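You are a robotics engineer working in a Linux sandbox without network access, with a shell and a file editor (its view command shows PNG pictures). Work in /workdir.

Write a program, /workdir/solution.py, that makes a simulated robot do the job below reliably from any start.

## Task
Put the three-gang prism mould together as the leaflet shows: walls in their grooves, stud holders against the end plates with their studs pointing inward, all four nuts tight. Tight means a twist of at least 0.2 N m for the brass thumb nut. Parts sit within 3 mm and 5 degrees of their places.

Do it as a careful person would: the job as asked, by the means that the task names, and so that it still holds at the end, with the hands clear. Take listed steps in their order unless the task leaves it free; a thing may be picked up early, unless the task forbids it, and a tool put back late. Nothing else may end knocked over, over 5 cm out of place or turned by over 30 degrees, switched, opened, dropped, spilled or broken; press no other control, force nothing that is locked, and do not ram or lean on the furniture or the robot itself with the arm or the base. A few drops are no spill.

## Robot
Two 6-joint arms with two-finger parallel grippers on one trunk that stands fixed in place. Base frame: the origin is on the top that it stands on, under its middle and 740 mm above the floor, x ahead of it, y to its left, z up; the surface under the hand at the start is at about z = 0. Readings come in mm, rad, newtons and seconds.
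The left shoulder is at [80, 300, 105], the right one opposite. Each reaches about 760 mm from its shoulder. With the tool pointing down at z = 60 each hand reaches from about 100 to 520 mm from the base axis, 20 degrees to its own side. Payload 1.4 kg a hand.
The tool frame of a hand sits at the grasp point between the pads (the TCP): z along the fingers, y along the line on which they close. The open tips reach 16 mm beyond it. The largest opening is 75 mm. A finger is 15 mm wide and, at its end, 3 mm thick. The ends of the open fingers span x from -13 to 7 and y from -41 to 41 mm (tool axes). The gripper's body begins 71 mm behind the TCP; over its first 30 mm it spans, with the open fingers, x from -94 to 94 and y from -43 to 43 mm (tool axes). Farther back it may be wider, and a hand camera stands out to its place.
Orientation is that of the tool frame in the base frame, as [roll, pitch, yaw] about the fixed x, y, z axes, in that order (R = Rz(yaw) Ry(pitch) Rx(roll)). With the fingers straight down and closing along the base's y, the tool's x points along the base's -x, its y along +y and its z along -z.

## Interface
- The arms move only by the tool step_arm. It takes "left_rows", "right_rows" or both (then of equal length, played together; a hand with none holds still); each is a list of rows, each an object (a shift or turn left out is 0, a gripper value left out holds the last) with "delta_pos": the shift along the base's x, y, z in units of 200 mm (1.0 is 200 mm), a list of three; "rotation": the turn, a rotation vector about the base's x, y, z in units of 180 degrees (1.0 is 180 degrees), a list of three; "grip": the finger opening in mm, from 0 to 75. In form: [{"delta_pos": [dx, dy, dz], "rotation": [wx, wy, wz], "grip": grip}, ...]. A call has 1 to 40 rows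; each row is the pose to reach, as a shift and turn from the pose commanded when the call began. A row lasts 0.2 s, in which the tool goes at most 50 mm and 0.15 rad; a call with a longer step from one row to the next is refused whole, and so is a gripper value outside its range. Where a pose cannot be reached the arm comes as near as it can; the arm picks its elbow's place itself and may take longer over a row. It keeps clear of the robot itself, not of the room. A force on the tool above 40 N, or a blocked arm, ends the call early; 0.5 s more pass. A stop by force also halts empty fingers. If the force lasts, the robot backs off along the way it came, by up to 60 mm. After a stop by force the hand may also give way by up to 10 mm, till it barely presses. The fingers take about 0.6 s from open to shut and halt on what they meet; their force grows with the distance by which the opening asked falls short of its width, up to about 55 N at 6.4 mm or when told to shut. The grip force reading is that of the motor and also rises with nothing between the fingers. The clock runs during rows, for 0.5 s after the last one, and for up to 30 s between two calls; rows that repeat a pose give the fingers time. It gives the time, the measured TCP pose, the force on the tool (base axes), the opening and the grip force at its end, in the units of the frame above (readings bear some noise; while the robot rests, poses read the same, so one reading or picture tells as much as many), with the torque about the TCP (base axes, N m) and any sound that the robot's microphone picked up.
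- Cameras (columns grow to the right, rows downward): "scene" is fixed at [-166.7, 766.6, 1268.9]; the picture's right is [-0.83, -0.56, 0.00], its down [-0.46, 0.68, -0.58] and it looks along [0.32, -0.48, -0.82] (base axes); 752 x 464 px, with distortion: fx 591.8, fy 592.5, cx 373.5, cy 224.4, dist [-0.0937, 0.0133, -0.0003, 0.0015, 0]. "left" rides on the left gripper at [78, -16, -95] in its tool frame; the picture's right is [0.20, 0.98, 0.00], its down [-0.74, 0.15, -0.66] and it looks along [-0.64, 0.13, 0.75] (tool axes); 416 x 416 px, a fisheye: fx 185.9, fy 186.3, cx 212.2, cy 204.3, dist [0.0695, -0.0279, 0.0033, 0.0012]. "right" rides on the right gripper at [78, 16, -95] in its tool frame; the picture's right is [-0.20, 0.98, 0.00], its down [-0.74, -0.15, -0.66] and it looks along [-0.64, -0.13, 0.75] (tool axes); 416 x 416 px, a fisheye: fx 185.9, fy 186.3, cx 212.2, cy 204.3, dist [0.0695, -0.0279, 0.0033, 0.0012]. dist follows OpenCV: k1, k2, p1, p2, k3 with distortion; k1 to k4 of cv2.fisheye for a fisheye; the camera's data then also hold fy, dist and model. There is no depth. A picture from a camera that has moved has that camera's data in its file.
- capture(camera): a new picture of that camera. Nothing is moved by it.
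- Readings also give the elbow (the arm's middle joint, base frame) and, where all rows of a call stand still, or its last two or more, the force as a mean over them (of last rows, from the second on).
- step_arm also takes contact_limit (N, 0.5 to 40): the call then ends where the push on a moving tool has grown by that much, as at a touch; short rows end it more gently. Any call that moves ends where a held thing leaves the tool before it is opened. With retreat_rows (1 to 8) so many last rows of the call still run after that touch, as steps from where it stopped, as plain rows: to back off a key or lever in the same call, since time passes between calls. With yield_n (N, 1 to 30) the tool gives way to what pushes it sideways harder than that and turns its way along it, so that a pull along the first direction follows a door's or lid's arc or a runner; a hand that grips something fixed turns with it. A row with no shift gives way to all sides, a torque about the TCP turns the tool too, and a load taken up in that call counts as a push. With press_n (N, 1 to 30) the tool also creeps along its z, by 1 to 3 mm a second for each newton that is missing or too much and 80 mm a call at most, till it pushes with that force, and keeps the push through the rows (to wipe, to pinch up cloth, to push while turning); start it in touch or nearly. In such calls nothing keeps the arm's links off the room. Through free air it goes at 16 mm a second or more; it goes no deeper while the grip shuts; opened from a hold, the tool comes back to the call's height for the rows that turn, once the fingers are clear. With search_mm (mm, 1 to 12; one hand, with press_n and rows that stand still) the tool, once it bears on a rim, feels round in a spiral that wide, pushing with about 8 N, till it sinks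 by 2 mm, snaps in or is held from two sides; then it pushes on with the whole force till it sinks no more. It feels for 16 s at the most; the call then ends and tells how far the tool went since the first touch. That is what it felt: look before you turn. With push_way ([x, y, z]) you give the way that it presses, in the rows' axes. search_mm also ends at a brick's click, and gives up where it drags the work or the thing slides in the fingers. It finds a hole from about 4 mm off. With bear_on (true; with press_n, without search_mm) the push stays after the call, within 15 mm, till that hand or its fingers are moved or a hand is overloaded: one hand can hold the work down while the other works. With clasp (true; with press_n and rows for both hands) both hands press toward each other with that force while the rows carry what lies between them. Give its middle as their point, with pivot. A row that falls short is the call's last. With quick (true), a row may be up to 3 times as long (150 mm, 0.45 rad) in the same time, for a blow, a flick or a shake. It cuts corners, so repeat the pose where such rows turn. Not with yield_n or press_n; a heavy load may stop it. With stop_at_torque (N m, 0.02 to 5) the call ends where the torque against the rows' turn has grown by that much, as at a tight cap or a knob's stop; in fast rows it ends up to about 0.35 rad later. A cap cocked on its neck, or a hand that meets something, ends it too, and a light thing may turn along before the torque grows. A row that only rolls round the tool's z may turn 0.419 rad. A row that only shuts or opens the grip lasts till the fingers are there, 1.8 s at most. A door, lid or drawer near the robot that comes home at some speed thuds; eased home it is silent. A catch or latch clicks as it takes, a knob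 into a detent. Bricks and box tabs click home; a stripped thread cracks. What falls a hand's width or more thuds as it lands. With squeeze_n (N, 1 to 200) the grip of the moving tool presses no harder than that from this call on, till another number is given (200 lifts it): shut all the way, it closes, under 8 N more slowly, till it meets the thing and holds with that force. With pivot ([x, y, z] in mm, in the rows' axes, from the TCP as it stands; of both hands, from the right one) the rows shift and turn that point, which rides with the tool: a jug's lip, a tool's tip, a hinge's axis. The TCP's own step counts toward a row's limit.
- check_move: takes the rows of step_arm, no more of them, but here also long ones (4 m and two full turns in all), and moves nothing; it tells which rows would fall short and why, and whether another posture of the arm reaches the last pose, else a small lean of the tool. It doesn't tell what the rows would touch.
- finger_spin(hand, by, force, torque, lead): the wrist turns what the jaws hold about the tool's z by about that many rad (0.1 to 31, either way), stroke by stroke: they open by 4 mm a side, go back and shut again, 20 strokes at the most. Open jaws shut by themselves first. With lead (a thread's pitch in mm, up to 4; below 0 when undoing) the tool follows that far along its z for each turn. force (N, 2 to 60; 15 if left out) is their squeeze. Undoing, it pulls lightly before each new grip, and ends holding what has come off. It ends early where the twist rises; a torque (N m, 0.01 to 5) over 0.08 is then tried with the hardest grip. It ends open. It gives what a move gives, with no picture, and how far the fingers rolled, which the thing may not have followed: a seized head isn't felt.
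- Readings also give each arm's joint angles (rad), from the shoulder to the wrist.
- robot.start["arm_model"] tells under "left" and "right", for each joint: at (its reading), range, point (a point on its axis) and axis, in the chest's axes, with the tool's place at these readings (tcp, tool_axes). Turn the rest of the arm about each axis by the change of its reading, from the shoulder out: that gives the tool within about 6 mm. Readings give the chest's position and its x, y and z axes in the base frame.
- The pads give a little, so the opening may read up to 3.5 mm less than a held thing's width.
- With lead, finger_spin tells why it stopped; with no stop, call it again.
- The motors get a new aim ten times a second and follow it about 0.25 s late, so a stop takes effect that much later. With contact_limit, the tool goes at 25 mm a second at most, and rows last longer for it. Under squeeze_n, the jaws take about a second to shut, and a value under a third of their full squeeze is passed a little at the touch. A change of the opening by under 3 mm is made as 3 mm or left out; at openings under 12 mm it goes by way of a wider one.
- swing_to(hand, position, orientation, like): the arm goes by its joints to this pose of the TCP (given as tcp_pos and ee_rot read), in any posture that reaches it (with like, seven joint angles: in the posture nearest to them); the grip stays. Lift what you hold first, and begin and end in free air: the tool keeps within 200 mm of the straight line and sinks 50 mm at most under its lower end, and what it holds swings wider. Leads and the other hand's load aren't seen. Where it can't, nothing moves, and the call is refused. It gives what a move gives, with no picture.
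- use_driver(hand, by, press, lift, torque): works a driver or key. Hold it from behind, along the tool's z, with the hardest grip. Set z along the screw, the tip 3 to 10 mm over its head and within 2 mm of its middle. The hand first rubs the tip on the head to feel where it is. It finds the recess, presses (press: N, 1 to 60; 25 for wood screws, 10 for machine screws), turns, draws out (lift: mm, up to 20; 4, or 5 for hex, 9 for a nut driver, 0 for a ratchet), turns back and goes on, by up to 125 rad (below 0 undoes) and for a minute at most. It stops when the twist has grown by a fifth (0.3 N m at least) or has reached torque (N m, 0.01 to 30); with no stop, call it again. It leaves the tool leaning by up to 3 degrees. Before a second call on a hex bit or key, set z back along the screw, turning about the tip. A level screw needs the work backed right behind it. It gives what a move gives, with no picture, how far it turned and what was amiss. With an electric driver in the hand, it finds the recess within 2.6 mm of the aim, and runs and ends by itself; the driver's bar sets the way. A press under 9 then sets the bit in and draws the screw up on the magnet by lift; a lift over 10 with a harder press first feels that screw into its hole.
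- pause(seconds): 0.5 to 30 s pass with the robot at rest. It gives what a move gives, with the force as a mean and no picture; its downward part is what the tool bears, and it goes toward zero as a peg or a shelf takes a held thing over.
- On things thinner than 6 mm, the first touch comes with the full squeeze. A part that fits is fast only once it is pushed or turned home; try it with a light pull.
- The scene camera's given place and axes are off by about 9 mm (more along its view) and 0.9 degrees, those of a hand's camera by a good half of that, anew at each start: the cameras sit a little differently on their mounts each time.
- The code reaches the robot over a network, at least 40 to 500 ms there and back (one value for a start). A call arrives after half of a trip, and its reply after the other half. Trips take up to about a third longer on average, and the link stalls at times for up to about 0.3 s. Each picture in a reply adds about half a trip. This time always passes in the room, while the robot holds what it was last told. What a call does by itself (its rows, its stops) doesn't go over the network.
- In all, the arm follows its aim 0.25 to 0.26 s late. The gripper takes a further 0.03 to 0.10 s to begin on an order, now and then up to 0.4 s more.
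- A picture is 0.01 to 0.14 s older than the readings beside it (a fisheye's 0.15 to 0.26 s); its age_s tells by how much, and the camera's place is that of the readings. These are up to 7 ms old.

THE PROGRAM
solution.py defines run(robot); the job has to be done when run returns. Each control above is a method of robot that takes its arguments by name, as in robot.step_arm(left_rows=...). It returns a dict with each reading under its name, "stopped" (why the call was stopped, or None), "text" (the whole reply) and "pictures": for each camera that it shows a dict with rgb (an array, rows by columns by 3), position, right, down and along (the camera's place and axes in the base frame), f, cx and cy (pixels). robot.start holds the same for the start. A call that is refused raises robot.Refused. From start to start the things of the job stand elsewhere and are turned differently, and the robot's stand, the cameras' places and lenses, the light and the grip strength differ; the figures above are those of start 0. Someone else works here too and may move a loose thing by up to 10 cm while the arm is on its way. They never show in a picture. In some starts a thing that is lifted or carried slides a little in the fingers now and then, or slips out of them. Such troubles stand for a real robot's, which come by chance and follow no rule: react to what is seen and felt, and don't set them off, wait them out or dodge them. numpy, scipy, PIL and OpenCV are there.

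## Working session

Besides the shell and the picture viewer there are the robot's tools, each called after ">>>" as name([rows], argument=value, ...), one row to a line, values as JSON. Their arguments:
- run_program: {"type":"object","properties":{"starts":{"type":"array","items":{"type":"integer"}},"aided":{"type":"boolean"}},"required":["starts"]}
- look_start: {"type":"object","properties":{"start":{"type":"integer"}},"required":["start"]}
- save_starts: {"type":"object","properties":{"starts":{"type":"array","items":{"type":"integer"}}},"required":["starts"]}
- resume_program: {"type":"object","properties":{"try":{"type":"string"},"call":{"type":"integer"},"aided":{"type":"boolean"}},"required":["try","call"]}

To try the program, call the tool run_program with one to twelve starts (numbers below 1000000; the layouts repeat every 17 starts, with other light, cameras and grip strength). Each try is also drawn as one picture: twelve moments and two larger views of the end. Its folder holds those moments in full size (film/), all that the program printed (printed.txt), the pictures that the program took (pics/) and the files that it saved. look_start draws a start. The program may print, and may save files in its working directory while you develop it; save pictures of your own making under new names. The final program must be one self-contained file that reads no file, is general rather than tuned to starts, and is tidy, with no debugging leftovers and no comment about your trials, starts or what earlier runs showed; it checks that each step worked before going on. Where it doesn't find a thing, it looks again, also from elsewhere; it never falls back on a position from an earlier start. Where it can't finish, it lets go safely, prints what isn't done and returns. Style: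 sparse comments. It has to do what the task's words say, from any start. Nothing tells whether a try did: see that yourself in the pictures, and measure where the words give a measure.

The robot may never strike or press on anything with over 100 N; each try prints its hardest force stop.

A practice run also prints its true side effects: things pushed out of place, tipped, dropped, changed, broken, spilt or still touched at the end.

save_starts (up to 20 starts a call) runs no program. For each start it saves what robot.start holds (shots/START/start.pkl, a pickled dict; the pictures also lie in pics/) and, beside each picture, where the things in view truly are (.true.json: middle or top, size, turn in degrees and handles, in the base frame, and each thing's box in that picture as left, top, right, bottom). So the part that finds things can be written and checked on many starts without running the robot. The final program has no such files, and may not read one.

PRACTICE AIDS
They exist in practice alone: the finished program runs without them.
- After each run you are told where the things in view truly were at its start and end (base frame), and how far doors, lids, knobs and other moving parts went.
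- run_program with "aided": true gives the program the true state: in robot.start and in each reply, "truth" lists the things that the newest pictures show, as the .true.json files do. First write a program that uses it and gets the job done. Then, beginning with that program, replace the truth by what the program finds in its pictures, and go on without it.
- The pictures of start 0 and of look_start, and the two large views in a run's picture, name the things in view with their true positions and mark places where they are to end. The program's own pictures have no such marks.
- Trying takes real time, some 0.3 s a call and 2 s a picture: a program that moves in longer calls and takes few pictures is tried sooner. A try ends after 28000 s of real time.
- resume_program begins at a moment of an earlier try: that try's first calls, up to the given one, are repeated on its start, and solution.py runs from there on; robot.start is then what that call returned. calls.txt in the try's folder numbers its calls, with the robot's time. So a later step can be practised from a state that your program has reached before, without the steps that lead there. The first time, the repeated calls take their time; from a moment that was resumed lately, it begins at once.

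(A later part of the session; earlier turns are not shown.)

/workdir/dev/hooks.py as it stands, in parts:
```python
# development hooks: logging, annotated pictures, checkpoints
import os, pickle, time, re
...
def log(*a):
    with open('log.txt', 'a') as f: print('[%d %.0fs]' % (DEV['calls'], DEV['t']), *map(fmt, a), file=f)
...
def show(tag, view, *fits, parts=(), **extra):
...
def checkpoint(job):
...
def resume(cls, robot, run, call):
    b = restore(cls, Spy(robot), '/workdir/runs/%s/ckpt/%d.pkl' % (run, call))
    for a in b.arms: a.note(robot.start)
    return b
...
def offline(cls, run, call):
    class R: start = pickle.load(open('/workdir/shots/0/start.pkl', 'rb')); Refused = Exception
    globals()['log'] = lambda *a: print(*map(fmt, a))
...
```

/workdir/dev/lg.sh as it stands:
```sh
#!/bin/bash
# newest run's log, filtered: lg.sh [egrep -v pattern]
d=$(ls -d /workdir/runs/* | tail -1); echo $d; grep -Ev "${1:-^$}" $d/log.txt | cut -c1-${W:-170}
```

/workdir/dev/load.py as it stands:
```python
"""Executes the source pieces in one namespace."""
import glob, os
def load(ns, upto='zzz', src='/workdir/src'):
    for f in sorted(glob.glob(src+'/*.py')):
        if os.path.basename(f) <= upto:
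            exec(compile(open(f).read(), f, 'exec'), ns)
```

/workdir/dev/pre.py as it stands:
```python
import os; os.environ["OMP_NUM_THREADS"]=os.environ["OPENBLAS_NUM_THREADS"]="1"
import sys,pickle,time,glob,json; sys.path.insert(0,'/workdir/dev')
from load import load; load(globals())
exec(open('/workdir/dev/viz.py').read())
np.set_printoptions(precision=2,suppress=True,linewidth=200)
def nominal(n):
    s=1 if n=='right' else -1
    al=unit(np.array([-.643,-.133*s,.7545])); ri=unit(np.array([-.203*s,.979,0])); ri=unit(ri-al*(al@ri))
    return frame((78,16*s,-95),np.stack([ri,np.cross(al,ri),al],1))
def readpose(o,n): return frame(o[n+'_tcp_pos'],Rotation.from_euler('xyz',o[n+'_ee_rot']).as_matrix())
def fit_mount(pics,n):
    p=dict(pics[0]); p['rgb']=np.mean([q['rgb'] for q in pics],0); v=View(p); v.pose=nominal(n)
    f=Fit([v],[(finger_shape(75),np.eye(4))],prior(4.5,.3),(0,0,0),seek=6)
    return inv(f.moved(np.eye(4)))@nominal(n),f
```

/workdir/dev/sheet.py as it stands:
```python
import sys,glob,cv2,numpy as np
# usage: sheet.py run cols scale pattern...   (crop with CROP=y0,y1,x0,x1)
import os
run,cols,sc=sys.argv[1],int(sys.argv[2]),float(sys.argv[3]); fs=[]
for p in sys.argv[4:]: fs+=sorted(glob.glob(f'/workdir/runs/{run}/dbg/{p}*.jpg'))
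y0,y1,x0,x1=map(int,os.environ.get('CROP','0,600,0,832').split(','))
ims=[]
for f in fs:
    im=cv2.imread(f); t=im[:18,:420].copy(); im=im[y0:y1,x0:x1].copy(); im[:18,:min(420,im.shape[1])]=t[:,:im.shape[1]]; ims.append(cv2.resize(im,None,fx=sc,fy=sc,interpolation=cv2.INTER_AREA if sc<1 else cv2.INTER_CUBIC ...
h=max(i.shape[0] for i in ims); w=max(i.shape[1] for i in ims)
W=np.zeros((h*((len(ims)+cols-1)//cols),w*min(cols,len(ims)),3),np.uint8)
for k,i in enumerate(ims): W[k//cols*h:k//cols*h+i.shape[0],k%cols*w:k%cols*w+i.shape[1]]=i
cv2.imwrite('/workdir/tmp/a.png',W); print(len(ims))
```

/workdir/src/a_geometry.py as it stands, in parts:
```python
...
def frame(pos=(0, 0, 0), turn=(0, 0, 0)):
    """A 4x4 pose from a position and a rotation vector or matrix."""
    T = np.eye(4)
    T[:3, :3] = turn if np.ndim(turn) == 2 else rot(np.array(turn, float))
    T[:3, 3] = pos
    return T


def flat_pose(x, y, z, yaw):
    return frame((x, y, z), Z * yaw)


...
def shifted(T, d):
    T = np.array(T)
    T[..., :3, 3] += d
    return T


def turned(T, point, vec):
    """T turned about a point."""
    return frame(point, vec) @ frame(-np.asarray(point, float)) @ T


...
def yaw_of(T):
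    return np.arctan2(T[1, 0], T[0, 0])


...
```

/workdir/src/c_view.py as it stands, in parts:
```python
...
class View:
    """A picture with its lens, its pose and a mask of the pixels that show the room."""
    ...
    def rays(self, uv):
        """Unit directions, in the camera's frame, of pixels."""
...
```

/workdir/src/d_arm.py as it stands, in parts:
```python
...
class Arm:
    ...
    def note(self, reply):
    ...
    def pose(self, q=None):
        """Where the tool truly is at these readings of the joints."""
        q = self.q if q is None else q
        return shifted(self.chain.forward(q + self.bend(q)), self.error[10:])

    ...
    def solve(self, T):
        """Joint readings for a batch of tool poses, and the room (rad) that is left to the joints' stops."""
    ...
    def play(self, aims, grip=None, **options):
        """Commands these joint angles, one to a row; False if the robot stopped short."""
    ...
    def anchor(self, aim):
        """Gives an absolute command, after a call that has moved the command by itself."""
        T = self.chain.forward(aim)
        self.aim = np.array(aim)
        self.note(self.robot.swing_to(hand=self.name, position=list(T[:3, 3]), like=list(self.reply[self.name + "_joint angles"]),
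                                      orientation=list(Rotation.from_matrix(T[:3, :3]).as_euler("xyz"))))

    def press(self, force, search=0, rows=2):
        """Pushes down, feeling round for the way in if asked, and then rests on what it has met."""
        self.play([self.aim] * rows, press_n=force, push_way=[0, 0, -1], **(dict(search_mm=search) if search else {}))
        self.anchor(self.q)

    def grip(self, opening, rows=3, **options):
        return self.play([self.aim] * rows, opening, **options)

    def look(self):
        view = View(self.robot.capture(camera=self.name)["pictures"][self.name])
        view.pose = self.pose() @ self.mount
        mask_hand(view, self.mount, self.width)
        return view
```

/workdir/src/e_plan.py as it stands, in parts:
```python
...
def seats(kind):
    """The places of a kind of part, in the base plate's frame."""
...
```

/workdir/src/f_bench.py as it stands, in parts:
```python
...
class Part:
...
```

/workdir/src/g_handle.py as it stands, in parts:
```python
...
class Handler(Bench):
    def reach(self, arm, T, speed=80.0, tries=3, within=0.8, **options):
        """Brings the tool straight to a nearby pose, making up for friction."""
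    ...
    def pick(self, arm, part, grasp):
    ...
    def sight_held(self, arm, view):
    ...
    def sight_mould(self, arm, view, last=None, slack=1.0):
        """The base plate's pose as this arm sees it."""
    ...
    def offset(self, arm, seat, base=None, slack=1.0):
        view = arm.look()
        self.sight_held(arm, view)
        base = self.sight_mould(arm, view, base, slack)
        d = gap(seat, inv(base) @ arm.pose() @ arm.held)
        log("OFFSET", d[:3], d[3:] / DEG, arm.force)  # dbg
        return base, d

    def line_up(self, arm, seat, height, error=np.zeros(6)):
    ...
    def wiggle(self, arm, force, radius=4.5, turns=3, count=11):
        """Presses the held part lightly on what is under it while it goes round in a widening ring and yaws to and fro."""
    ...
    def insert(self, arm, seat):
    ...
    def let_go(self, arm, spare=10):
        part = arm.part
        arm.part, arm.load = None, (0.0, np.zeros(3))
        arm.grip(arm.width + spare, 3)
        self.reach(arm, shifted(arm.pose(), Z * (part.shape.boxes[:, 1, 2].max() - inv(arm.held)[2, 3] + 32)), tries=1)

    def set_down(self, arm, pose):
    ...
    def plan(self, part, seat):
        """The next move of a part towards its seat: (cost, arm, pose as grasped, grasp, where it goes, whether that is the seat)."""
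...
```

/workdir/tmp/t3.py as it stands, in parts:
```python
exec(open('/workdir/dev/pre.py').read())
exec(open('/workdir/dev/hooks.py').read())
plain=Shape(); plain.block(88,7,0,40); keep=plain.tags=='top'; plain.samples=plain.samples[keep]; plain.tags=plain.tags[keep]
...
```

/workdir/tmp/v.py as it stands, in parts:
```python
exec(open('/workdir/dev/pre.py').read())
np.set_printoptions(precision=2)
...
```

```bash
cd /workdir; cat > dev/phys.py <<'E'
exec(open('/workdir/dev/pre.py').read())
exec(open('/workdir/dev/hooks.py').read())

def bring(b, kind, S):
    while True:
        t0 = time.time()
        c, a, start, g, goal, final, p = min([b.plan(p, S) + (p,) for p in b.parts if p.kind == kind and p.seat is None], key=lambda e: e[0])
        log('PLAN', kind, c, a.name, p.pose[:3, 3], g[:3, 2], goal[:3, 3], final, time.time() - t0)
        assert np.isfinite(c)
        p.pose = start; b.pick(a, p, g)
        if a.width < 3 or a.reply['stopped']:
            a.part, a.load = None, (0.0, np.zeros(3)); a.anchor(a.q); b.reach(a, shifted(a.pose(), 40 * Z), tries=1); continue
        if final: return a, inv(b.base.pose) @ goal
        b.set_down(a, goal)

def put(b, kind, S):
    a, S = bring(b, kind, S); b.insert(a, S); p = a.part
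    p.seat = S; p.pose = b.base.pose @ S
    b.let_go(a); checkpoint(b)

def start0(robot):
    b = resume(Handler, robot, '006_start0', 61)
    H = [p.pose for p in b.parts if p.kind == 'holder']; c = np.mean([T[:3, 3] for T in H], 0)
    b.parts.append(Part('rack', flat_pose(c[0], c[1], 0, -3 * DEG)))
    v = View(pickle.load(open('/workdir/shots/0/start.pkl', 'rb'))['pictures']['scene'])
    r = v.rays(np.array([(428, 264), (404, 232), (431, 243), (449, 212)], float)) @ v.pose[:3, :3].T
    P = v.pose[:3, 3] + r * ((8 - v.pose[2, 3]) / r[:, 2:]); P += (138, 49, 8) - P[0]
    b.parts = [p for p in b.parts if p.kind != 'nut'] + [Part('nut', flat_pose(x, y, 0, 0)) for x, y, _ in P]
    return b
E
cat > solution.py <<'E'
exec(open('/workdir/dev/phys.py').read())
def run(robot):
    b = start0(robot)
    for k in ('end', 'bar'):
        for S in seats(k): put(b, k, S)
    a, S = bring(b, 'nut', seats('nut')[0])
    B, d = b.line_up(a, S, 8); checkpoint(b)
    a.press(6, 4); B, d = b.offset(a, S, B)
    for k in range(3):
        o = b.robot.finger_spin(hand=a.name, by=20, force=15, torque=0.4, lead=1.0); a.note(o); log(o['text']); log({k: v for k, v in o.items() if k not in ('text', 'truth', 'pictures') and 'left' not in k and 'right' not in k})
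        show('spin', a.look())
E
python - <<'E'
exec(open('/workdir/dev/pre.py').read())
st=pickle.load(open('/workdir/runs/006_start0/ckpt/61.pkl','rb'))
for p in st['parts']: print(p['kind'],p['pose'][:3,3])
E
```

```text
base [378.12 -33.25   0.  ]
end [460. 462.   0.]
end [245. 380.   0.]
wall [199. 246.   0.]
wall [278. 263.   0.]
wall [338. 222.   0.]
wall [442. 245.   0.]
holder [ 244.39 -214.51    8.  ]
holder [ 241.39 -274.51    8.  ]
holder [ 238.39 -334.51    8.  ]
holder [ 315.61 -218.49    8.  ]
holder [ 312.61 -278.49    8.  ]
holder [ 309.61 -338.49    8.  ]
bar [ 388. -407.    0.]
bar [ 295. -561.    0.]
nut [138.  49.   0.]
leaflet [583.9  -54.91 129.9 ]
```

>>> resume_program(try="006_start0", call=61)

```text
start 0: the program ran to its end; ended at 428 s after 145 calls; force stops 0; side effects: gang bar is still touched; picture: runs/020_start0/film.png
truly, at the start (base frame, mm): studded base plate middle [385.0, -34.0, 34.0], turned -96.0 degrees; grooved end plate middle [460.0, 462.0, 20.0], turned 65.0 degrees; grooved end plate middle [245.0, 380.0, 20.0], turned -90.0 degrees; mould wall middle [199.0, 246.0, 20.0], turned -115.0 degrees; mould wall middle [278.0, 263.0, 20.0], turned -80.0 degrees; mould wall middle [338.0, 222.0, 20.0], turned -91.0 degrees; mould wall middle [442.0, 245.0, 20.0], turned 120.0 degrees; brass stud holder middle [244.0, -222.0, 28.0], turned -93.0 degrees; brass stud holder middle [241.0, -282.0, 28.0], turned -93.0 degrees; brass stud holder middle [238.0, -342.0, 28.0], turned -93.0 degrees; brass stud holder middle [316.0, -211.0, 28.0], turned 87.0 degrees; brass stud holder middle [313.0, -271.0, 28.0], turned 87.0 degrees; brass stud holder middle [310.0, -331.0, 28.0], turned 87.0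 degrees; blue clamp bar middle [388.0, -407.0, 5.0], turned -91.0 degrees; blue clamp bar middle [295.0, -561.0, 5.0], turned 117.0 degrees; brass thumb nut middle [138.0, 49.0, 8.0], turned 83.0 degrees
truly, at the end (base frame, mm): studded base plate middle [386.0, -35.0, 34.0], turned -95.0 degrees; grooved end plate middle [394.0, 61.0, 30.0], turned 85.0 degrees; grooved end plate middle [378.0, -129.0, 30.0], turned -95.0 degrees; mould wall middle [199.0, 246.0, 20.0], turned -115.0 degrees; mould wall middle [278.0, 263.0, 20.0], turned -80.0 degrees; mould wall middle [338.0, 222.0, 20.0], turned -91.0 degrees; mould wall middle [442.0, 245.0, 20.0], turned 120.0 degrees; brass stud holder middle [244.0, -222.0, 28.0], turned -93.0 degrees; brass stud holder middle [241.0, -282.0, 28.0], turned -93.0 degrees; brass stud holder middle [238.0, -342.0, 28.0], turned -93.0 degrees; brass stud holder middle [316.0, -211.0, 28.0], turned 87.0 degrees; brass stud holder middle [313.0, -271.0, 28.0], turned 87.0 degrees; brass stud holder middle [310.0, -331.0, 28.0], turned 87.0 degrees; blue clamp bar middle [395.0, 60.0, 55.0], turned -94.0 degrees; blue clamp bar middle [377.0, -130.0, 55.0], turned 85.0 degrees; brass thumb nut middle [345.0, 65.0, 74.0], turned 60.0 degrees
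```

```bash
cd /workdir; W=260 dev/lg.sh "  reach|route|  lag|\] mould|\] held|force \[|CHECK" | tail -90; cat runs/020_start0/printed.txt | tail
```

```text
[171 268s] OFFSET [ 1.6   0.73 27.56] [-0.11  0.2   0.06] [ 0.6  1.2 -1.9]
[173 270s] OFFSET [-0.09  0.52 20.56] [-0.04 -0.15  0.17] [ 0.6  0.7 -1.6]
[176 279s] OFFSET [-2.17 -1.39  1.68] [ 0.78 -0.63  0.51] [ 0.2 -0.6 -0.7]
[176 279s] RESULT bar 0 0 [-2.17 -1.39  1.68] [ 0.78 -0.63  0.51]
[178 283s] PLAN nut 2.04 left [138.  49.   0.] [ 0.  0. -1.] [337.31  66.05  60.  ] True 1.21
[182 293s] sight nut [-9.32 -4.88  1.41] [-0.24  0.11  0.  ] 0.78 57.88
[184 295s] sight nut [ 0.24 -0.18  1.75] [-0.23  0.   -0.  ] 0.83 57.03
[187 298s] sight nut [1.64 0.87 2.92] [-0.2  -0.02 -0.  ] 0.82 60.11
[187 298s] before closing [1.39 0.69 1.73]
[188 300s] closed 24.60 55.00
[193 311s] OFFSET [-2.38 -1.43 26.69] [-0.48 -0.46  0.08] [-3.2  1.6 -2.1]
[195 313s] OFFSET [ 0.41  0.98 18.26] [ 0.05 -0.09  0.18] [-0.4 -1.   0.9]
[197 316s] OFFSET [-0.32  0.88 10.72] [ 0.05 -0.14 -0.14] [-0.9 -0.8  1.4]
[198 334s] TEXT the left tool went since the first touch: [0.2, 0.1, -0.1]
[200 334s] OFFSET [-0.51  0.83  7.16] [ 1.15  1.17 -0.64] [ 0.3 -1.3  1.2]
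[201 371s] STOPPED the arm has no room for the strokes
[201 371s] TEXT fingers rolled: 3.543 | strokes: 5 | stopped: the arm has no room for the strokes
[201 371s] t: 371.1
left_tcp_pos: [338.2, 52.8, 79.0]
left_ee_rot: [3.082, -0.002, 0.259]
left_contact_force: [2.4, -1.1, 0.0]
left_torque: [0.1, 0.09, -0.18]
left_gripper_width: 37.0
left_grasp_force: 13.5
left_joint angles: [0.819, 0.262, 0.0, 1.714, 1.114, 1.545, -2.065]
left_elbow: [120.1, 235.1, 360.0]
right_tcp_pos: [265.7, -400.5, 188.7]
right_ee_rot: [-3.136, 0.243, 2.702]
right_contact_force: [1.2, -0.5, 1.2]
right_torque: [-0.01, -0.02, 0.0]
right_gripper_width: 39.7
right_grasp_force: 0.0
right_joint angles: [-0.45, -0.187, 0.0, 1.724, 1.361, 1.574, -0.01]
right_elbow: [34.0, -287.0, 364.0]
chest position: [0.2, 0.0, 105.1]
chest axes: [[1.0, 0.0, 0.0], [0.0, 1.0, 0.0], [0.0, 0.0, 1.0]]
fingers rolled: 3.543
strokes: 5
stopped: the arm has no room for the strokes
[201 371s] {'stopped': 'the arm has no room for the strokes', 't': 371.1, 'chest position': [0.2, 0.0, 105.1], 'chest axes': [[1.0, 0.0, 0.0], [0.0, 1.0, 0.0], [0.0, 0.0, 1.0]], 'fingers rolled': 3.543, 'strokes': 5}
[203 401s] STOPPED the arm has no room for the strokes
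[203 401s] TEXT fingers rolled: 0.035 | strokes: 5 | stopped: the arm has no room for the strokes
[203 401s] t: 401.0
left_tcp_pos: [337.8, 51.8, 78.8]
left_ee_rot: [3.089, -0.016, 0.229]
left_contact_force: [-0.4, 0.9, -0.4]
left_torque: [-0.05, 0.01, -0.21]
left_gripper_width: 36.1
left_grasp_force: 11.4
left_joint angles: [0.827, 0.26, 0.0, 1.717, 1.112, 1.559, -2.086]
left_elbow: [120.1, 235.1, 360.0]
right_tcp_pos: [265.4, -400.4, 188.7]
right_ee_rot: [-3.136, 0.243, 2.702]
right_contact_force: [0.7, -0.2, 0.7]
right_torque: [0.0, -0.01, -0.05]
right_gripper_width: 39.7
right_grasp_force: 0.0
right_joint angles: [-0.45, -0.188, 0.0, 1.724, 1.361, 1.574, -0.01]
right_elbow: [34.0, -287.0, 364.0]
chest position: [0.2, 0.0, 105.1]
chest axes: [[1.0, 0.0, 0.0], [0.0, 1.0, 0.0], [0.0, 0.0, 1.0]]
fingers rolled: 0.035
strokes: 5
stopped: the arm has no room for the strokes
[203 401s] {'stopped': 'the arm has no room for the strokes', 't': 401.0, 'chest position': [0.2, 0.0, 105.1], 'chest axes': [[1.0, 0.0, 0.0], [0.0, 1.0, 0.0], [0.0, 0.0, 1.0]], 'fingers rolled': 0.035, 'strokes': 5}
[205 428s] STOPPED the arm has no room for the strokes
[205 428s] TEXT fingers rolled: 0.035 | strokes: 5 | stopped: the arm has no room for the strokes
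[205 428s] t: 427.6
left_tcp_pos: [337.5, 51.4, 79.0]
left_ee_rot: [3.098, -0.024, 0.222]
left_contact_force: [0.0, 1.6, -0.2]
left_torque: [-0.1, -0.01, -0.21]
left_gripper_width: 35.9
left_grasp_force: 10.7
left_joint angles: [0.833, 0.262, 0.0, 1.717, 1.114, 1.569, -2.089]
left_elbow: [119.1, 234.9, 360.0]
right_tcp_pos: [265.2, -400.4, 188.8]
right_ee_rot: [-3.136, 0.243, 2.702]
right_contact_force: [0.1, 0.5, -0.4]
right_torque: [0.0, 0.0, -0.03]
right_gripper_width: 39.7
right_grasp_force: 0.1
right_joint angles: [-0.45, -0.188, 0.0, 1.726, 1.361, 1.574, -0.01]
right_elbow: [33.1, -287.1, 364.2]
chest position: [0.2, 0.0, 105.1]
chest axes: [[1.0, 0.0, 0.0], [0.0, 1.0, 0.0], [0.0, 0.0, 1.0]]
fingers rolled: 0.035
strokes: 5
stopped: the arm has no room for the strokes
[205 428s] {'stopped': 'the arm has no room for the strokes', 't': 427.6, 'chest position': [0.2, 0.0, 105.1], 'chest axes': [[1.0, 0.0, 0.0], [0.0, 1.0, 0.0], [0.0, 0.0, 1.0]], 'fingers rolled': 0.035, 'strokes': 5}
```

```bash
cd /workdir; grep -E "RESULT|PLAN|closed" runs/020_start0/log.txt | cut -c1-150; python - <<'E'
import pickle
s=pickle.load(open('/workdir/shots/0/start.pkl','rb'))
print(s['arm_model']['left']['range'], s['arm_model']['left']['point'], s['arm_model']['left']['tcp'],s['arm_model']['left']['axis'])
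E
CROP=150,600,200,700 python dev/sheet.py 020_start0 3 0.9 0197_mould 0200_mould 0206_spin 0187_sight 0176_mould 0176_held
```

```text
[61 0s] PLAN end 1.54 left [460. 462.   0.] [-0.1   0.   -0.99] [387.09  61.33  10.  ] True 1.41
[69 98s] closed 13.90 54.80
[82 122s] RESULT end 0 0 [-0.61 -1.41  0.15] [-0.87  0.51 -0.02]
[84 126s] PLAN end 7.30 left [245. 380.   0.] [ 0.  0. -1.] [140. -90.   0.] False 1.18
[93 138s] closed 13.90 55.20
[105 158s] PLAN end 1.27 right [140.25 -93.15   0.  ] [ 0.1   0.   -0.99] [ 369.15 -127.83   10.  ] True 0.51
[114 174s] closed 13.90 55.10
[126 195s] RESULT end 0 0 [-0.27 -0.03 -0.46] [-0.52 -0.37  0.2 ]
[128 199s] PLAN bar 4.79 right [ 388. -407.    0.] [ 0.31  0.   -0.95] [387.09  61.33  50.  ] True 0.07
[138 212s] closed 29.60 54.60
[151 237s] RESULT bar 0 0 [ 0.06 -0.45  0.49] [ 0.47 -1.54  0.21]
[153 241s] PLAN bar 2.14 right [ 295. -561.    0.] [ 0.  0. -1.] [ 369.15 -127.83   50.  ] True 0.03
[164 256s] closed 29.60 55.00
[176 279s] RESULT bar 0 0 [-2.17 -1.39  1.68] [ 0.78 -0.63  0.51]
[178 283s] PLAN nut 2.04 left [138.  49.   0.] [ 0.  0. -1.] [337.31  66.05  60.  ] True 1.21
[188 300s] closed 24.60 55.00
[[-2.58309, 3.01942], [-1.53589, 2.05949], [0.0, 0.0], [0.03491, 3.05433], [-1.53589, 1.53589], [0.03491, 3.10669], [-2.05949, 2.05949]] [[60.0, 300.0, -40.9], [80.0, 299.8, 0.0], [80.0, 299.8, 0.0], [193.0, 298.6, 238.6], [445.1, 296.0, 248.6], [483.7, 295.6, 174.2], [443.8, 295.8, 139.3]] [398.3, 294.9, 8.8] [[0.0, 0.0, -1.0], [0.0103, 0.9999, 0.0], [0.0, 0.0, 0.0], [0.0103, 0.9999, 0.0], [0.0103, 0.9999, 0.0], [0.9999, -0.0103, -0.0113], [0.0113, 0.007, 0.9999]]
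6
```

View /workdir/tmp/a.png

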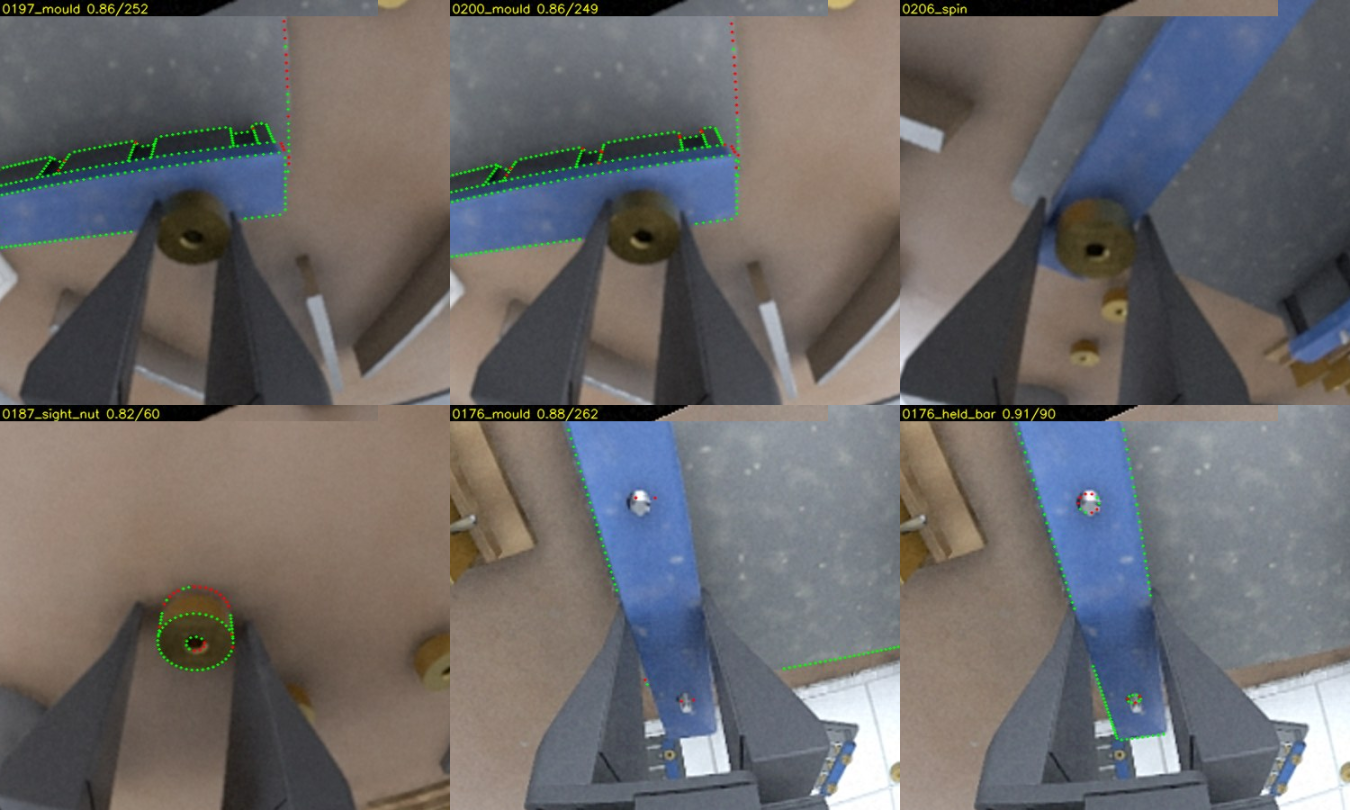

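```bash
cd /workdir; tail -12 runs/020_start0/calls.txt | cut -c1-330; python - <<'E'
exec(open('/workdir/dev/pre.py').read())
st=pickle.load(open('/workdir/runs/020_start0/ckpt/197.pkl','rb'))
print(st['arms'][0]['q'], st['arms'][0]['error'][:10]*1000, st['arms'][0]['held'])
E
ls runs/020_start0/film
```

```text
195 313.4 s capture
196 315.7 s step_arm
197 315.8 s capture
198 333.6 s step_arm
199 334.5 s swing_to
200 334.6 s capture
201 371.1 s finger_spin
202 371.2 s capture
203 401.0 s finger_spin
204 401.1 s capture
205 427.6 s finger_spin
206 427.9 s capture
[0.57 0.31 1.6  1.17 1.55 1.68] [-10.28 -16.54 -15.4   42.82  -5.03   8.77   1.11   4.74   8.27   8.37] [[-1.   -0.    0.02  1.58]
 [-0.    1.   -0.01 -0.03]
 [-0.02 -0.01 -1.   18.31]
 [ 0.    0.    0.    1.  ]]
00_83s.png
01_94s.png
02_113s.png
03_128s.png
04_151s.png
05_170s.png
06_206s.png
07_236s.png
08_279s.png
09_311s.png
10_401s.png
11_428s.png
```

View /workdir/runs/020_start0/film.png

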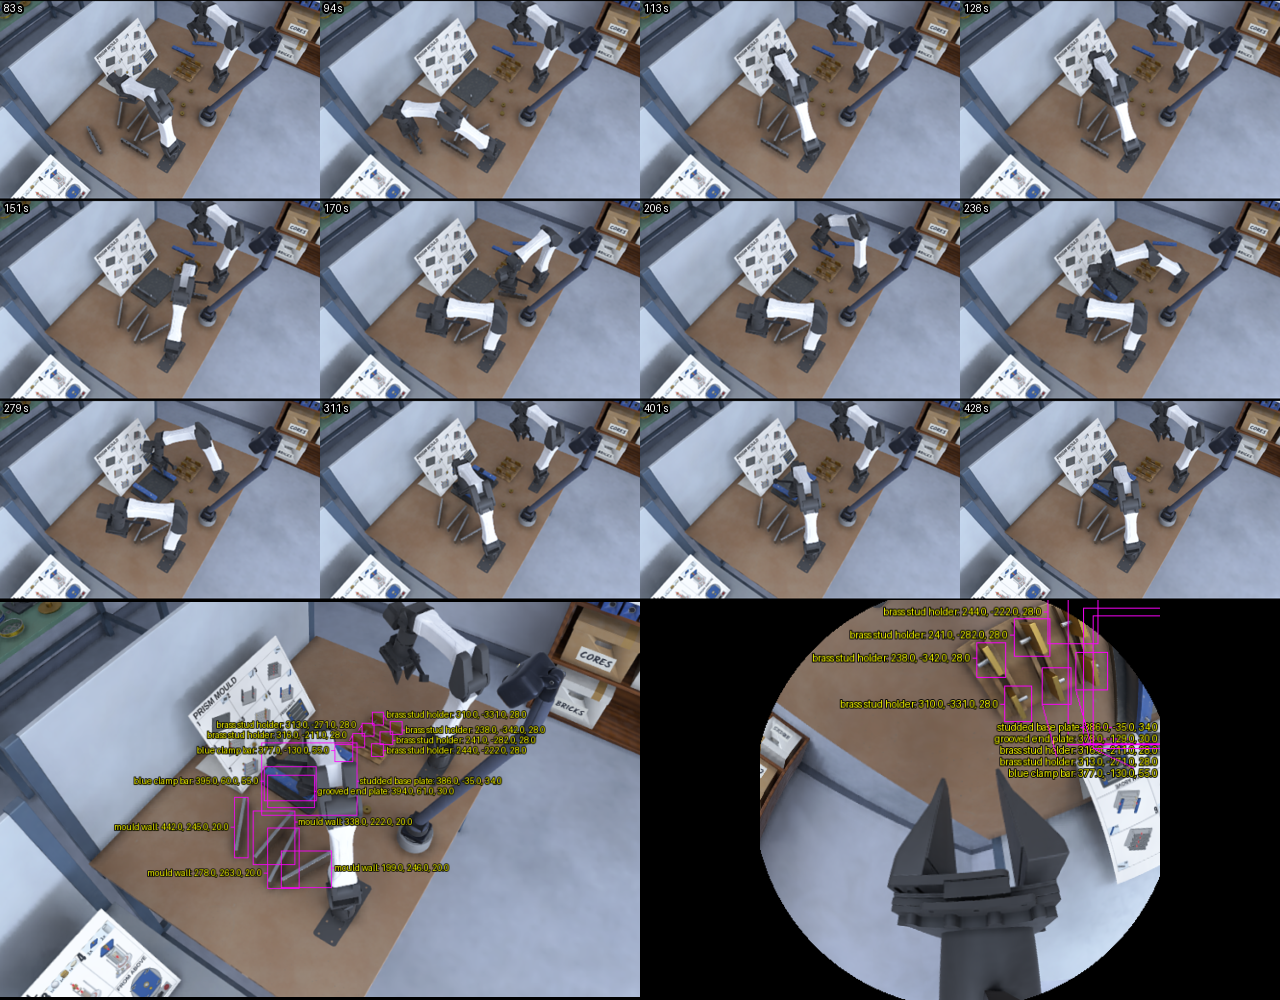

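```bash
cd /workdir; cat >> dev/phys.py <<'E'

def spin_log(b, a, **kw):
    o = b.robot.finger_spin(hand=a.name, **kw); a.note(o); log('SPIN', kw, a.q, a.pose()[:3, 3], o[a.name + '_torque'], a.width, o.get('fingers rolled'), o.get('strokes'))
    show('spin', a.look()); return o
E
cat > solution.py <<'E'
exec(open('/workdir/dev/phys.py').read())
def run(robot):
    b = resume(Handler, robot, '020_start0', 197); a = b.arms[0]
    S = inv(b.base.pose) @ a.pose() @ a.held; S[:3, 3] = seats('nut')[0][:3, 3]; S = flat_pose(*S[:3, 3], yaw_of(S))
    B, d = b.offset(a, S)
    b.wiggle(a, 1.5, 2.5, 2); B, d = b.offset(a, S, B)
    T = a.pose(); c = T[:3, 3]
    path = a.solve(np.array([turned(T, c, -Z * t) for t in np.linspace(0.1, 1.6, 16)]))[0]
    a.play(path); log(a.q); B, d = b.offset(a, S @ frame(turn=-1.6 * Z))
    a.load = (0.0, np.zeros(3))
    spin_log(b, a, by=6, force=15, torque=0.4, lead=1.0)
    spin_log(b, a, by=20, force=15, torque=0.4, lead=1.0)
    spin_log(b, a, by=20, force=15, torque=0.4, lead=1.0)
E
```

```text
(no output)
```

>>> resume_program(try="020_start0", call=197)

```text
start 0: the program ran to its end; ended at 423 s after 12 calls; force stops 0; side effects: gang bar is still touched; picture: runs/021_start0/film.png
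truly, at the start (base frame, mm): studded base plate middle [385.0, -34.0, 34.0], turned -96.0 degrees; grooved end plate middle [460.0, 462.0, 20.0], turned 65.0 degrees; grooved end plate middle [245.0, 380.0, 20.0], turned -90.0 degrees; mould wall middle [199.0, 246.0, 20.0], turned -115.0 degrees; mould wall middle [278.0, 263.0, 20.0], turned -80.0 degrees; mould wall middle [338.0, 222.0, 20.0], turned -91.0 degrees; mould wall middle [442.0, 245.0, 20.0], turned 120.0 degrees; brass stud holder middle [244.0, -222.0, 28.0], turned -93.0 degrees; brass stud holder middle [241.0, -282.0, 28.0], turned -93.0 degrees; brass stud holder middle [238.0, -342.0, 28.0], turned -93.0 degrees; brass stud holder middle [316.0, -211.0, 28.0], turned 87.0 degrees; brass stud holder middle [313.0, -271.0, 28.0], turned 87.0 degrees; brass stud holder middle [310.0, -331.0, 28.0], turned 87.0 degrees; blue clamp bar middle [388.0, -407.0, 5.0], turned -91.0 degrees; blue clamp bar middle [295.0, -561.0, 5.0], turned 117.0 degrees; brass thumb nut middle [138.0, 49.0, 8.0], turned 83.0 degrees
truly, at the end (base frame, mm): studded base plate middle [385.0, -34.0, 34.0], turned -96.0 degrees; grooved end plate middle [395.0, 60.0, 30.0], turned 84.0 degrees; grooved end plate middle [375.0, -128.0, 30.0], turned -95.0 degrees; mould wall middle [199.0, 246.0, 20.0], turned -115.0 degrees; mould wall middle [278.0, 263.0, 20.0], turned -80.0 degrees; mould wall middle [338.0, 222.0, 20.0], turned -91.0 degrees; mould wall middle [442.0, 245.0, 20.0], turned 120.0 degrees; brass stud holder middle [244.0, -222.0, 28.0], turned -93.0 degrees; brass stud holder middle [241.0, -282.0, 28.0], turned -93.0 degrees; brass stud holder middle [238.0, -342.0, 28.0], turned -93.0 degrees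; brass stud holder middle [316.0, -211.0, 28.0], turned 87.0 degrees; brass stud holder middle [313.0, -271.0, 28.0], turned 87.0 degrees; brass stud holder middle [310.0, -331.0, 28.0], turned 87.0 degrees; blue clamp bar middle [395.0, 60.0, 55.0], turned -95.0 degrees; blue clamp bar middle [376.0, -129.0, 55.0], turned 85.0 degrees; brass thumb nut middle [345.0, 65.0, 74.0], turned 60.0 degrees
```

```bash
cd /workdir; W=260 dev/lg.sh "  reach|route|  lag|\] mould|\] held|force \[|CHECK" | tail -40; cat runs/021_start0/printed.txt | tail -5
```

```text
/workdir/runs/021_start0
[198 0s] OFFSET [ 1.25 -0.02  8.04] [ 0.4  -0.08 -0.26] [-2.3 -0.5  0. ]
[201 323s] OFFSET [0.6  0.67 5.86] [ 0.45  0.56 -0.36] [ 0.  -0.3 -0.6]
[202 327s] [0.68 0.55 1.28 1.29 1.55 0.2 ]
[203 327s] OFFSET [0.71 0.15 5.05] [0.87 0.   1.74] [-3.8  2.8 -3.2]
[204 366s] STOPPED the arm has no room for the strokes
[204 366s] TEXT fingers rolled: 1.972 | strokes: 5 | stopped: the arm has no room for the strokes
[204 366s] SPIN {'by': 6, 'force': 15, 'torque': 0.4, 'lead': 1.0} [ 0.83  0.3   1.67  1.17  1.57 -2.07] [330.33  64.93  72.76] [0.03, 0.11, -0.15] 37.20 1.97 5
[206 396s] STOPPED the arm has no room for the strokes
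[206 396s] TEXT fingers rolled: 0.035 | strokes: 5 | stopped: the arm has no room for the strokes
[206 396s] SPIN {'by': 20, 'force': 15, 'torque': 0.4, 'lead': 1.0} [ 0.84  0.3   1.67  1.17  1.58 -2.09] [329.59  64.05  73.35] [-0.09, 0.0, -0.18] 35.90 0.04 5
[208 422s] STOPPED the arm has no room for the strokes
[208 422s] TEXT fingers rolled: 0.035 | strokes: 5 | stopped: the arm has no room for the strokes
[208 422s] SPIN {'by': 20, 'force': 15, 'torque': 0.4, 'lead': 1.0} [ 0.85  0.3   1.67  1.18  1.59 -2.09] [329.06  63.8   73.39] [-0.1, 0.01, -0.23] 35.90 0.04 5
```

```bash
cd /workdir; cat > solution.py <<'E'
exec(open('/workdir/dev/phys.py').read())
def run(robot):
    b = resume(Handler, robot, '020_start0', 197); a = b.arms[0]
    S = inv(b.base.pose) @ a.pose() @ a.held; S[:3, 3] = seats('nut')[0][:3, 3]; S = flat_pose(*S[:3, 3], yaw_of(S))
    B, d = b.offset(a, S)
    b.wiggle(a, 1.5, 2.5, 2); B, d = b.offset(a, S, B)
    a.load = (0.0, np.zeros(3))
    T = a.pose(); nut = T @ a.held; c = nut[:3, 3]
    T0 = frame(c + (0, 0, 17), rot(Z * yaw_of(T @ DOWN)) @ DOWN)
    path = a.solve(np.array([turned(T0, c, -Z * t) for t in np.linspace(0, 3.3, 12)]))[0]
    log(path[0], path[-1])
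    lead = np.sign(np.gradient(path, axis=0)) * FRICTION * 0.8
    for k in range(16):
        a.play(np.vstack([path[1:] + lead[1:], path[-1] + lead[-1]]), quick=True)
        lag = (a.aim - a.q) * 1000; tq = a.reply['left_torque']; w = a.width; gf = a.reply['left_grasp_force']; f = a.force
        v = a.look(); m = b.sight_mould(a, v); fit = b.sight_held(a, v)
        log('STROKE', k, lag.round(), tq, f, w, gf, (inv(m) @ a.pose() @ a.held)[:3, 3], a.held[:3, 3], fit.support)
        a.play(np.vstack([a.aim, a.aim, path[-2::-1] - lead[-2::-1]]), 46, quick=True)
        a.play([a.aim] * 4, 0, squeeze_n=20)
E
```

```text
(no output)
```

>>> resume_program(try="020_start0", call=197)

```text
start 0: the program crashed; ended at 323 s after 4 calls; force stops 0; side effects: gang nut is still touched; picture: runs/022_start0/film.png
truly, at the start (base frame, mm): studded base plate middle [385.0, -34.0, 34.0], turned -96.0 degrees; grooved end plate middle [460.0, 462.0, 20.0], turned 65.0 degrees; grooved end plate middle [245.0, 380.0, 20.0], turned -90.0 degrees; mould wall middle [199.0, 246.0, 20.0], turned -115.0 degrees; mould wall middle [278.0, 263.0, 20.0], turned -80.0 degrees; mould wall middle [338.0, 222.0, 20.0], turned -91.0 degrees; mould wall middle [442.0, 245.0, 20.0], turned 120.0 degrees; brass stud holder middle [244.0, -222.0, 28.0], turned -93.0 degrees; brass stud holder middle [241.0, -282.0, 28.0], turned -93.0 degrees; brass stud holder middle [238.0, -342.0, 28.0], turned -93.0 degrees; brass stud holder middle [316.0, -211.0, 28.0], turned 87.0 degrees; brass stud holder middle [313.0, -271.0, 28.0], turned 87.0 degrees; brass stud holder middle [310.0, -331.0, 28.0], turned 87.0 degrees; blue clamp bar middle [388.0, -407.0,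 5.0], turned -91.0 degrees; blue clamp bar middle [295.0, -561.0, 5.0], turned 117.0 degrees; brass thumb nut middle [138.0, 49.0, 8.0], turned 83.0 degrees
truly, at the end (base frame, mm): studded base plate middle [385.0, -34.0, 34.0], turned -96.0 degrees; grooved end plate middle [395.0, 60.0, 30.0], turned 84.0 degrees; grooved end plate middle [375.0, -129.0, 30.0], turned -96.0 degrees; mould wall middle [199.0, 246.0, 20.0], turned -115.0 degrees; mould wall middle [278.0, 263.0, 20.0], turned -80.0 degrees; mould wall middle [338.0, 222.0, 20.0], turned -91.0 degrees; mould wall middle [442.0, 245.0, 20.0], turned 120.0 degrees; brass stud holder middle [244.0, -222.0, 28.0], turned -93.0 degrees; brass stud holder middle [241.0, -282.0, 28.0], turned -93.0 degrees; brass stud holder middle [238.0, -342.0, 28.0], turned -93.0 degrees; brass stud holder middle [316.0, -211.0, 28.0], turned 87.0 degrees; brass stud holder middle [313.0, -271.0, 28.0], turned 87.0 degrees; brass stud holder middle [310.0, -331.0, 28.0], turned 87.0 degrees; blue clamp bar middle [395.0, 60.0, 55.0], turned -95.0 degrees; blue clamp bar middle [376.0, -129.0, 55.0], turned 84.0 degrees; brass thumb nut middle [345.0, 66.0, 74.0], turned -96.0 degrees
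Traceback (most recent call last):
  File "solution.py", line 9, in run
    T0 = frame(c + (0, 0, 17), rot(Z * yaw_of(T @ DOWN)) @ DOWN)
                                              ~~^~~~~~
ValueError: matmul: Input operand 1 has a mismatch in its core dimension 0, with gufunc signature (n?,k),(k,m?)->(n?,m?) (size 3 is different from 4)
```

```bash
cd /workdir; W=260 dev/lg.sh "  reach|route|  lag|\] mould|\] held|force \[|CHECK" | tail -40; cat runs/022_start0/printed.txt | tail -5
```

```text
/workdir/runs/022_start0
[198 0s] OFFSET [1.16 0.02 8.19] [ 0.34 -0.11 -0.32] [-3.1  1.1  0.2]
[201 323s] OFFSET [0.38 0.71 6.12] [ 0.51  0.68 -0.31] [-0.2 -0.1 -0.7]
  File "solution.py", line 9, in run
    T0 = frame(c + (0, 0, 17), rot(Z * yaw_of(T @ DOWN)) @ DOWN)
                                              ~~^~~~~~
ValueError: matmul: Input operand 1 has a mismatch in its core dimension 0, with gufunc signature (n?,k),(k,m?)->(n?,m?) (size 3 is different from 4)
```

```bash
cd /workdir; sed -i 's/yaw_of(T @ DOWN)/yaw_of(T[:3, :3] @ DOWN)/' solution.py
```

```text
(no output)
```

>>> resume_program(try="020_start0", call=197)

```text
start 0: the program crashed; ended at 461 s after 80 calls; force stops 0; side effects: none; picture: runs/023_start0/film.png
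truly, at the start (base frame, mm): studded base plate middle [385.0, -34.0, 34.0], turned -96.0 degrees; grooved end plate middle [460.0, 462.0, 20.0], turned 65.0 degrees; grooved end plate middle [245.0, 380.0, 20.0], turned -90.0 degrees; mould wall middle [199.0, 246.0, 20.0], turned -115.0 degrees; mould wall middle [278.0, 263.0, 20.0], turned -80.0 degrees; mould wall middle [338.0, 222.0, 20.0], turned -91.0 degrees; mould wall middle [442.0, 245.0, 20.0], turned 120.0 degrees; brass stud holder middle [244.0, -222.0, 28.0], turned -93.0 degrees; brass stud holder middle [241.0, -282.0, 28.0], turned -93.0 degrees; brass stud holder middle [238.0, -342.0, 28.0], turned -93.0 degrees; brass stud holder middle [316.0, -211.0, 28.0], turned 87.0 degrees; brass stud holder middle [313.0, -271.0, 28.0], turned 87.0 degrees; brass stud holder middle [310.0, -331.0, 28.0], turned 87.0 degrees; blue clamp bar middle [388.0, -407.0, 5.0], turned -91.0 degrees; blue clamp bar middle [295.0, -561.0, 5.0], turned 117.0 degrees; brass thumb nut middle [138.0, 49.0, 8.0], turned 83.0 degrees
truly, at the end (base frame, mm): studded base plate middle [385.0, -34.0, 34.0], turned -96.0 degrees; grooved end plate middle [395.0, 60.0, 30.0], turned 84.0 degrees; grooved end plate middle [375.0, -128.0, 30.0], turned -96.0 degrees; mould wall middle [199.0, 246.0, 20.0], turned -115.0 degrees; mould wall middle [278.0, 263.0, 20.0], turned -80.0 degrees; mould wall middle [338.0, 222.0, 20.0], turned -91.0 degrees; mould wall middle [442.0, 245.0, 20.0], turned 120.0 degrees; brass stud holder middle [244.0, -222.0, 28.0], turned -93.0 degrees; brass stud holder middle [241.0, -282.0, 28.0], turned -93.0 degrees; brass stud holder middle [238.0, -342.0, 28.0], turned -93.0 degrees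; brass stud holder middle [316.0, -211.0, 28.0], turned 87.0 degrees; brass stud holder middle [313.0, -271.0, 28.0], turned 87.0 degrees; brass stud holder middle [310.0, -331.0, 28.0], turned 87.0 degrees; blue clamp bar middle [395.0, 60.0, 55.0], turned -95.0 degrees; blue clamp bar middle [376.0, -129.0, 55.0], turned 84.0 degrees; brass thumb nut middle [345.0, 66.0, 68.0], turned -101.0 degrees
Traceback (most recent call last):
  File "solution.py", line 18, in run
    a.play(np.vstack([a.aim, a.aim, path[-2::-1] - lead[-2::-1]]), 46, quick=True)
    ~~~~~~^^^^^^^^^^^^^^^^^^^^^^^^^^^^^^^^^^^^^^^^^^^^^^^^^^^^^^^^^^^^^^^^^^^^^^^^
  File "/workdir/src/d_arm.py", line 101, in play
    self.note(self.robot.step_arm(**{self.name + "_rows": rows}, **options))
              ~~~~~~~~~~~~~~~~~~~^^^^^^^^^^^^^^^^^^^^^^^^^^^^^^^^^^^^^^^^^^
  File "<string>", line 38, in call
Refused: row 3 steps farther than a row can; nothing moved
```

```bash
cd /workdir; W=260 dev/lg.sh "  reach|route|  lag|\] mould|\] held|force \[|CHECK" | tail -40
```

```text
/workdir/runs/023_start0
[198 0s] OFFSET [ 0.91 -0.03  8.47] [ 0.36 -0.01 -0.32] [-3.1  1.1  0.2]
[201 323s] OFFSET [0.09 0.79 6.45] [ 0.45  0.72 -0.54] [-0.9  0.1 -0.4]
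[201 323s] [0.59 0.32 1.61 1.17 1.58 1.69] [ 0.83  0.38  1.53  1.19  1.58 -1.37]
[204 327s] STROKE 0 [  5. -10.  16.  -6.  15. -13.] [-0.14, -0.05, 0.08] [ 1.6 -2.5  1.4] 24.40 55.00 [94.95 50.84 65.4 ] [ 0.74 -0.14 18.56] 0.78
[210 338s] STROKE 1 [  2. -20.  14.  -4.   6. -14.] [-0.13, -0.11, 0.04] [ 2.8 -2.1  0.6] 24.80 16.40 [94.72 50.84 64.6 ] [-0.33  0.01 15.96] 0.84
[216 350s] STROKE 2 [  4. -16.  10.  -2.   3.  -6.] [-0.07, 0.01, 0.05] [ 2.1 -1.7 -0.2] 25.20 16.60 [95.6  50.41 65.  ] [-0.73 -0.21 16.02] 0.76
[222 361s] STROKE 3 [  4. -15.  11.  -2.   1. -12.] [-0.09, -0.03, 0.06] [ 2.7 -3.3  0.8] 25.40 16.30 [96.26 50.2  65.13] [-0.25 -0.25 16.48] 0.87
[228 372s] STROKE 4 [  3. -11.   3.   6.   3. -12.] [-0.08, 0.03, 0.05] [ 3.8 -1.9  1.7] 25.20 16.80 [95.95 50.42 64.23] [-0.05 -0.28 16.83] 0.77
[234 383s] STROKE 5 [  5. -13.   7.   1.   6. -12.] [-0.05, -0.09, 0.04] [ 2.2 -2.3  1.1] 25.00 16.70 [96.45 50.13 64.2 ] [ 0.43 -0.3  16.66] 0.88
[240 394s] STROKE 6 [  4. -12.   6.   3.   7. -10.] [0.03, 0.15, 0.08] [ 3.6 -3.2  2. ] 25.00 16.60 [96.26 50.23 63.46] [ 0.91 -0.06 17.59] 0.76
[246 405s] STROKE 7 [  5. -11.   5.   3.   7.  -8.] [0.0, 0.04, 0.07] [ 3.1 -2.8  0.9] 25.20 16.00 [96.74 49.81 63.44] [ 0.96 -0.15 17.91] 0.77
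[252 416s] STROKE 8 [  5. -12.   5.   4.   8.  -8.] [0.07, 0.09, 0.06] [ 3.7 -2.8  0.3] 24.80 16.40 [96.96 49.84 63.09] [ 1.75 -0.26 17.73] 0.75
[258 427s] STROKE 9 [  3. -11.   5.   3.   8.  -7.] [0.0, 0.02, 0.04] [ 2.8 -2.9  1.7] 24.80 15.90 [97.53 49.84 62.98] [ 2.47 -0.49 18.23] 0.89
[264 439s] STROKE 10 [  5.  -9.   2.   7.   8. -12.] [-0.04, -0.04, 0.08] [-0.6 -2.4 -0.7] 25.00 16.10 [97.65 49.58 62.77] [ 2.38 -0.41 18.44] 0.91
[270 450s] STROKE 11 [  6. -11.   8.   3.   8. -22.] [0.06, 0.15, 0.22] [ 5.1 -5.7  1.4] 25.20 16.90 [97.79 49.4  62.71] [ 2.31 -0.27 19.21] 0.91
[274 459s] STOPPED stopped in row 7 (left hand): the held thing left the tool; the commanded pose is now the measured one
[274 459s] TEXT stopped in row 7 (left hand): the held thing left the tool; the commanded pose is now the measured one
[276 460s] STROKE 12 [ 0.  0.  0. 15. -0. -2.] [-0.05, -0.08, -0.01] [ 0.6  0.9 -0.6] 0.00 2.30 [84.45 37.47 60.26] [ 5.62 -1.48 22.18] 0.29
```

```bash
cd /workdir; cat > solution.py <<'E'
exec(open('/workdir/dev/phys.py').read())
def holder(b, S):
    L = S @ frame((0, 8, 0))
    a, L2 = bring(b, 'holder', L); checkpoint(b); B = b.insert(a, L2); p = a.part
    g = inv(a.held)
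    b.let_go(a, 6); p.seat = L2; p.pose = b.base.pose @ L2
    v = a.look(); show('loose', v); B = b.sight_mould(a, v, B); checkpoint(b)
    a.grip(42, 1)
    T = B @ S @ frame((0, -3, 0)) @ g
    b.reach(a, shifted(T, 38 * Z), tries=2); B = b.sight_mould(a, a.look(), B); T = B @ S @ frame((0, -3, 0)) @ g
    d = b.reach(a, T, within=1.5); log('pinch at', d[:3]); show('prepinch', a.look())
    a.grip(0, 1); log('PINCH', a.width); show('pinch', a.look())
    a.grip(a.width + 12, 1); b.reach(a, shifted(a.pose(), 40 * Z), tries=1)
    p.seat = S; p.pose = b.base.pose @ S; b.sight_mould(a, a.look(), B); checkpoint(b)
def run(robot):
    b = start0(robot)
    for k in ('end', 'wall'):
        for S in seats(k): put(b, k, S)
    for S in seats('holder'): holder(b, S)
E
```

```text
(no output)
```

>>> resume_program(try="006_start0", call=61)

```text
start 0: the program crashed; ended at 428 s after 204 calls; force stops 0; side effects: none; picture: runs/024_start0/film.png
truly, at the start (base frame, mm): studded base plate middle [385.0, -34.0, 34.0], turned -96.0 degrees; grooved end plate middle [460.0, 462.0, 20.0], turned 65.0 degrees; grooved end plate middle [245.0, 380.0, 20.0], turned -90.0 degrees; mould wall middle [199.0, 246.0, 20.0], turned -115.0 degrees; mould wall middle [278.0, 263.0, 20.0], turned -80.0 degrees; mould wall middle [338.0, 222.0, 20.0], turned -91.0 degrees; mould wall middle [442.0, 245.0, 20.0], turned 120.0 degrees; brass stud holder middle [244.0, -222.0, 28.0], turned -93.0 degrees; brass stud holder middle [241.0, -282.0, 28.0], turned -93.0 degrees; brass stud holder middle [238.0, -342.0, 28.0], turned -93.0 degrees; brass stud holder middle [316.0, -211.0, 28.0], turned 87.0 degrees; brass stud holder middle [313.0, -271.0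, 28.0], turned 87.0 degrees; brass stud holder middle [310.0, -331.0, 28.0], turned 87.0 degrees; blue clamp bar middle [388.0, -407.0, 5.0], turned -91.0 degrees; blue clamp bar middle [295.0, -561.0, 5.0], turned 117.0 degrees; brass thumb nut middle [138.0, 49.0, 8.0], turned 83.0 degrees
truly, at the end (base frame, mm): studded base plate middle [385.0, -34.0, 34.0], turned -96.0 degrees; grooved end plate middle [395.0, 61.0, 30.0], turned 84.0 degrees; grooved end plate middle [376.0, -129.0, 30.0], turned -96.0 degrees; mould wall middle [311.0, -26.0, 30.0], turned 84.0 degrees; mould wall middle [460.0, -43.0, 30.0], turned 84.0 degrees; mould wall middle [411.0, -37.0, 30.0], turned -96.0 degrees; mould wall middle [361.0, -31.0, 30.0], turned 84.0 degrees; brass stud holder middle [244.0, -222.0, 28.0], turned -93.0 degrees; brass stud holder middle [241.0, -282.0, 28.0], turned -93.0 degrees; brass stud holder middle [238.0, -342.0, 28.0], turned -93.0 degrees; brass stud holder middle [316.0, -211.0, 28.0], turned 87.0 degrees; brass stud holder middle [313.0, -271.0, 28.0], turned 87.0 degrees; brass stud holder middle [310.0, -331.0, 28.0], turned 87.0 degrees; blue clamp bar middle [388.0, -407.0, 5.0], turned -91.0 degrees; blue clamp bar middle [295.0, -561.0, 5.0], turned 117.0 degrees; brass thumb nut middle [138.0, 49.0, 8.0], turned 83.0 degrees
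Traceback (most recent call last):
  File "solution.py", line 19, in run
    for S in seats('holder'): holder(b, S)
                              ~~~~~~^^^^^^
  File "solution.py", line 4, in holder
    a, L2 = bring(b, 'holder', L); checkpoint(b); B = b.insert(a, L2); p = a.part
            ~~~~~^^^^^^^^^^^^^^^^
  File "<string>", line 9, in bring
AssertionError
```

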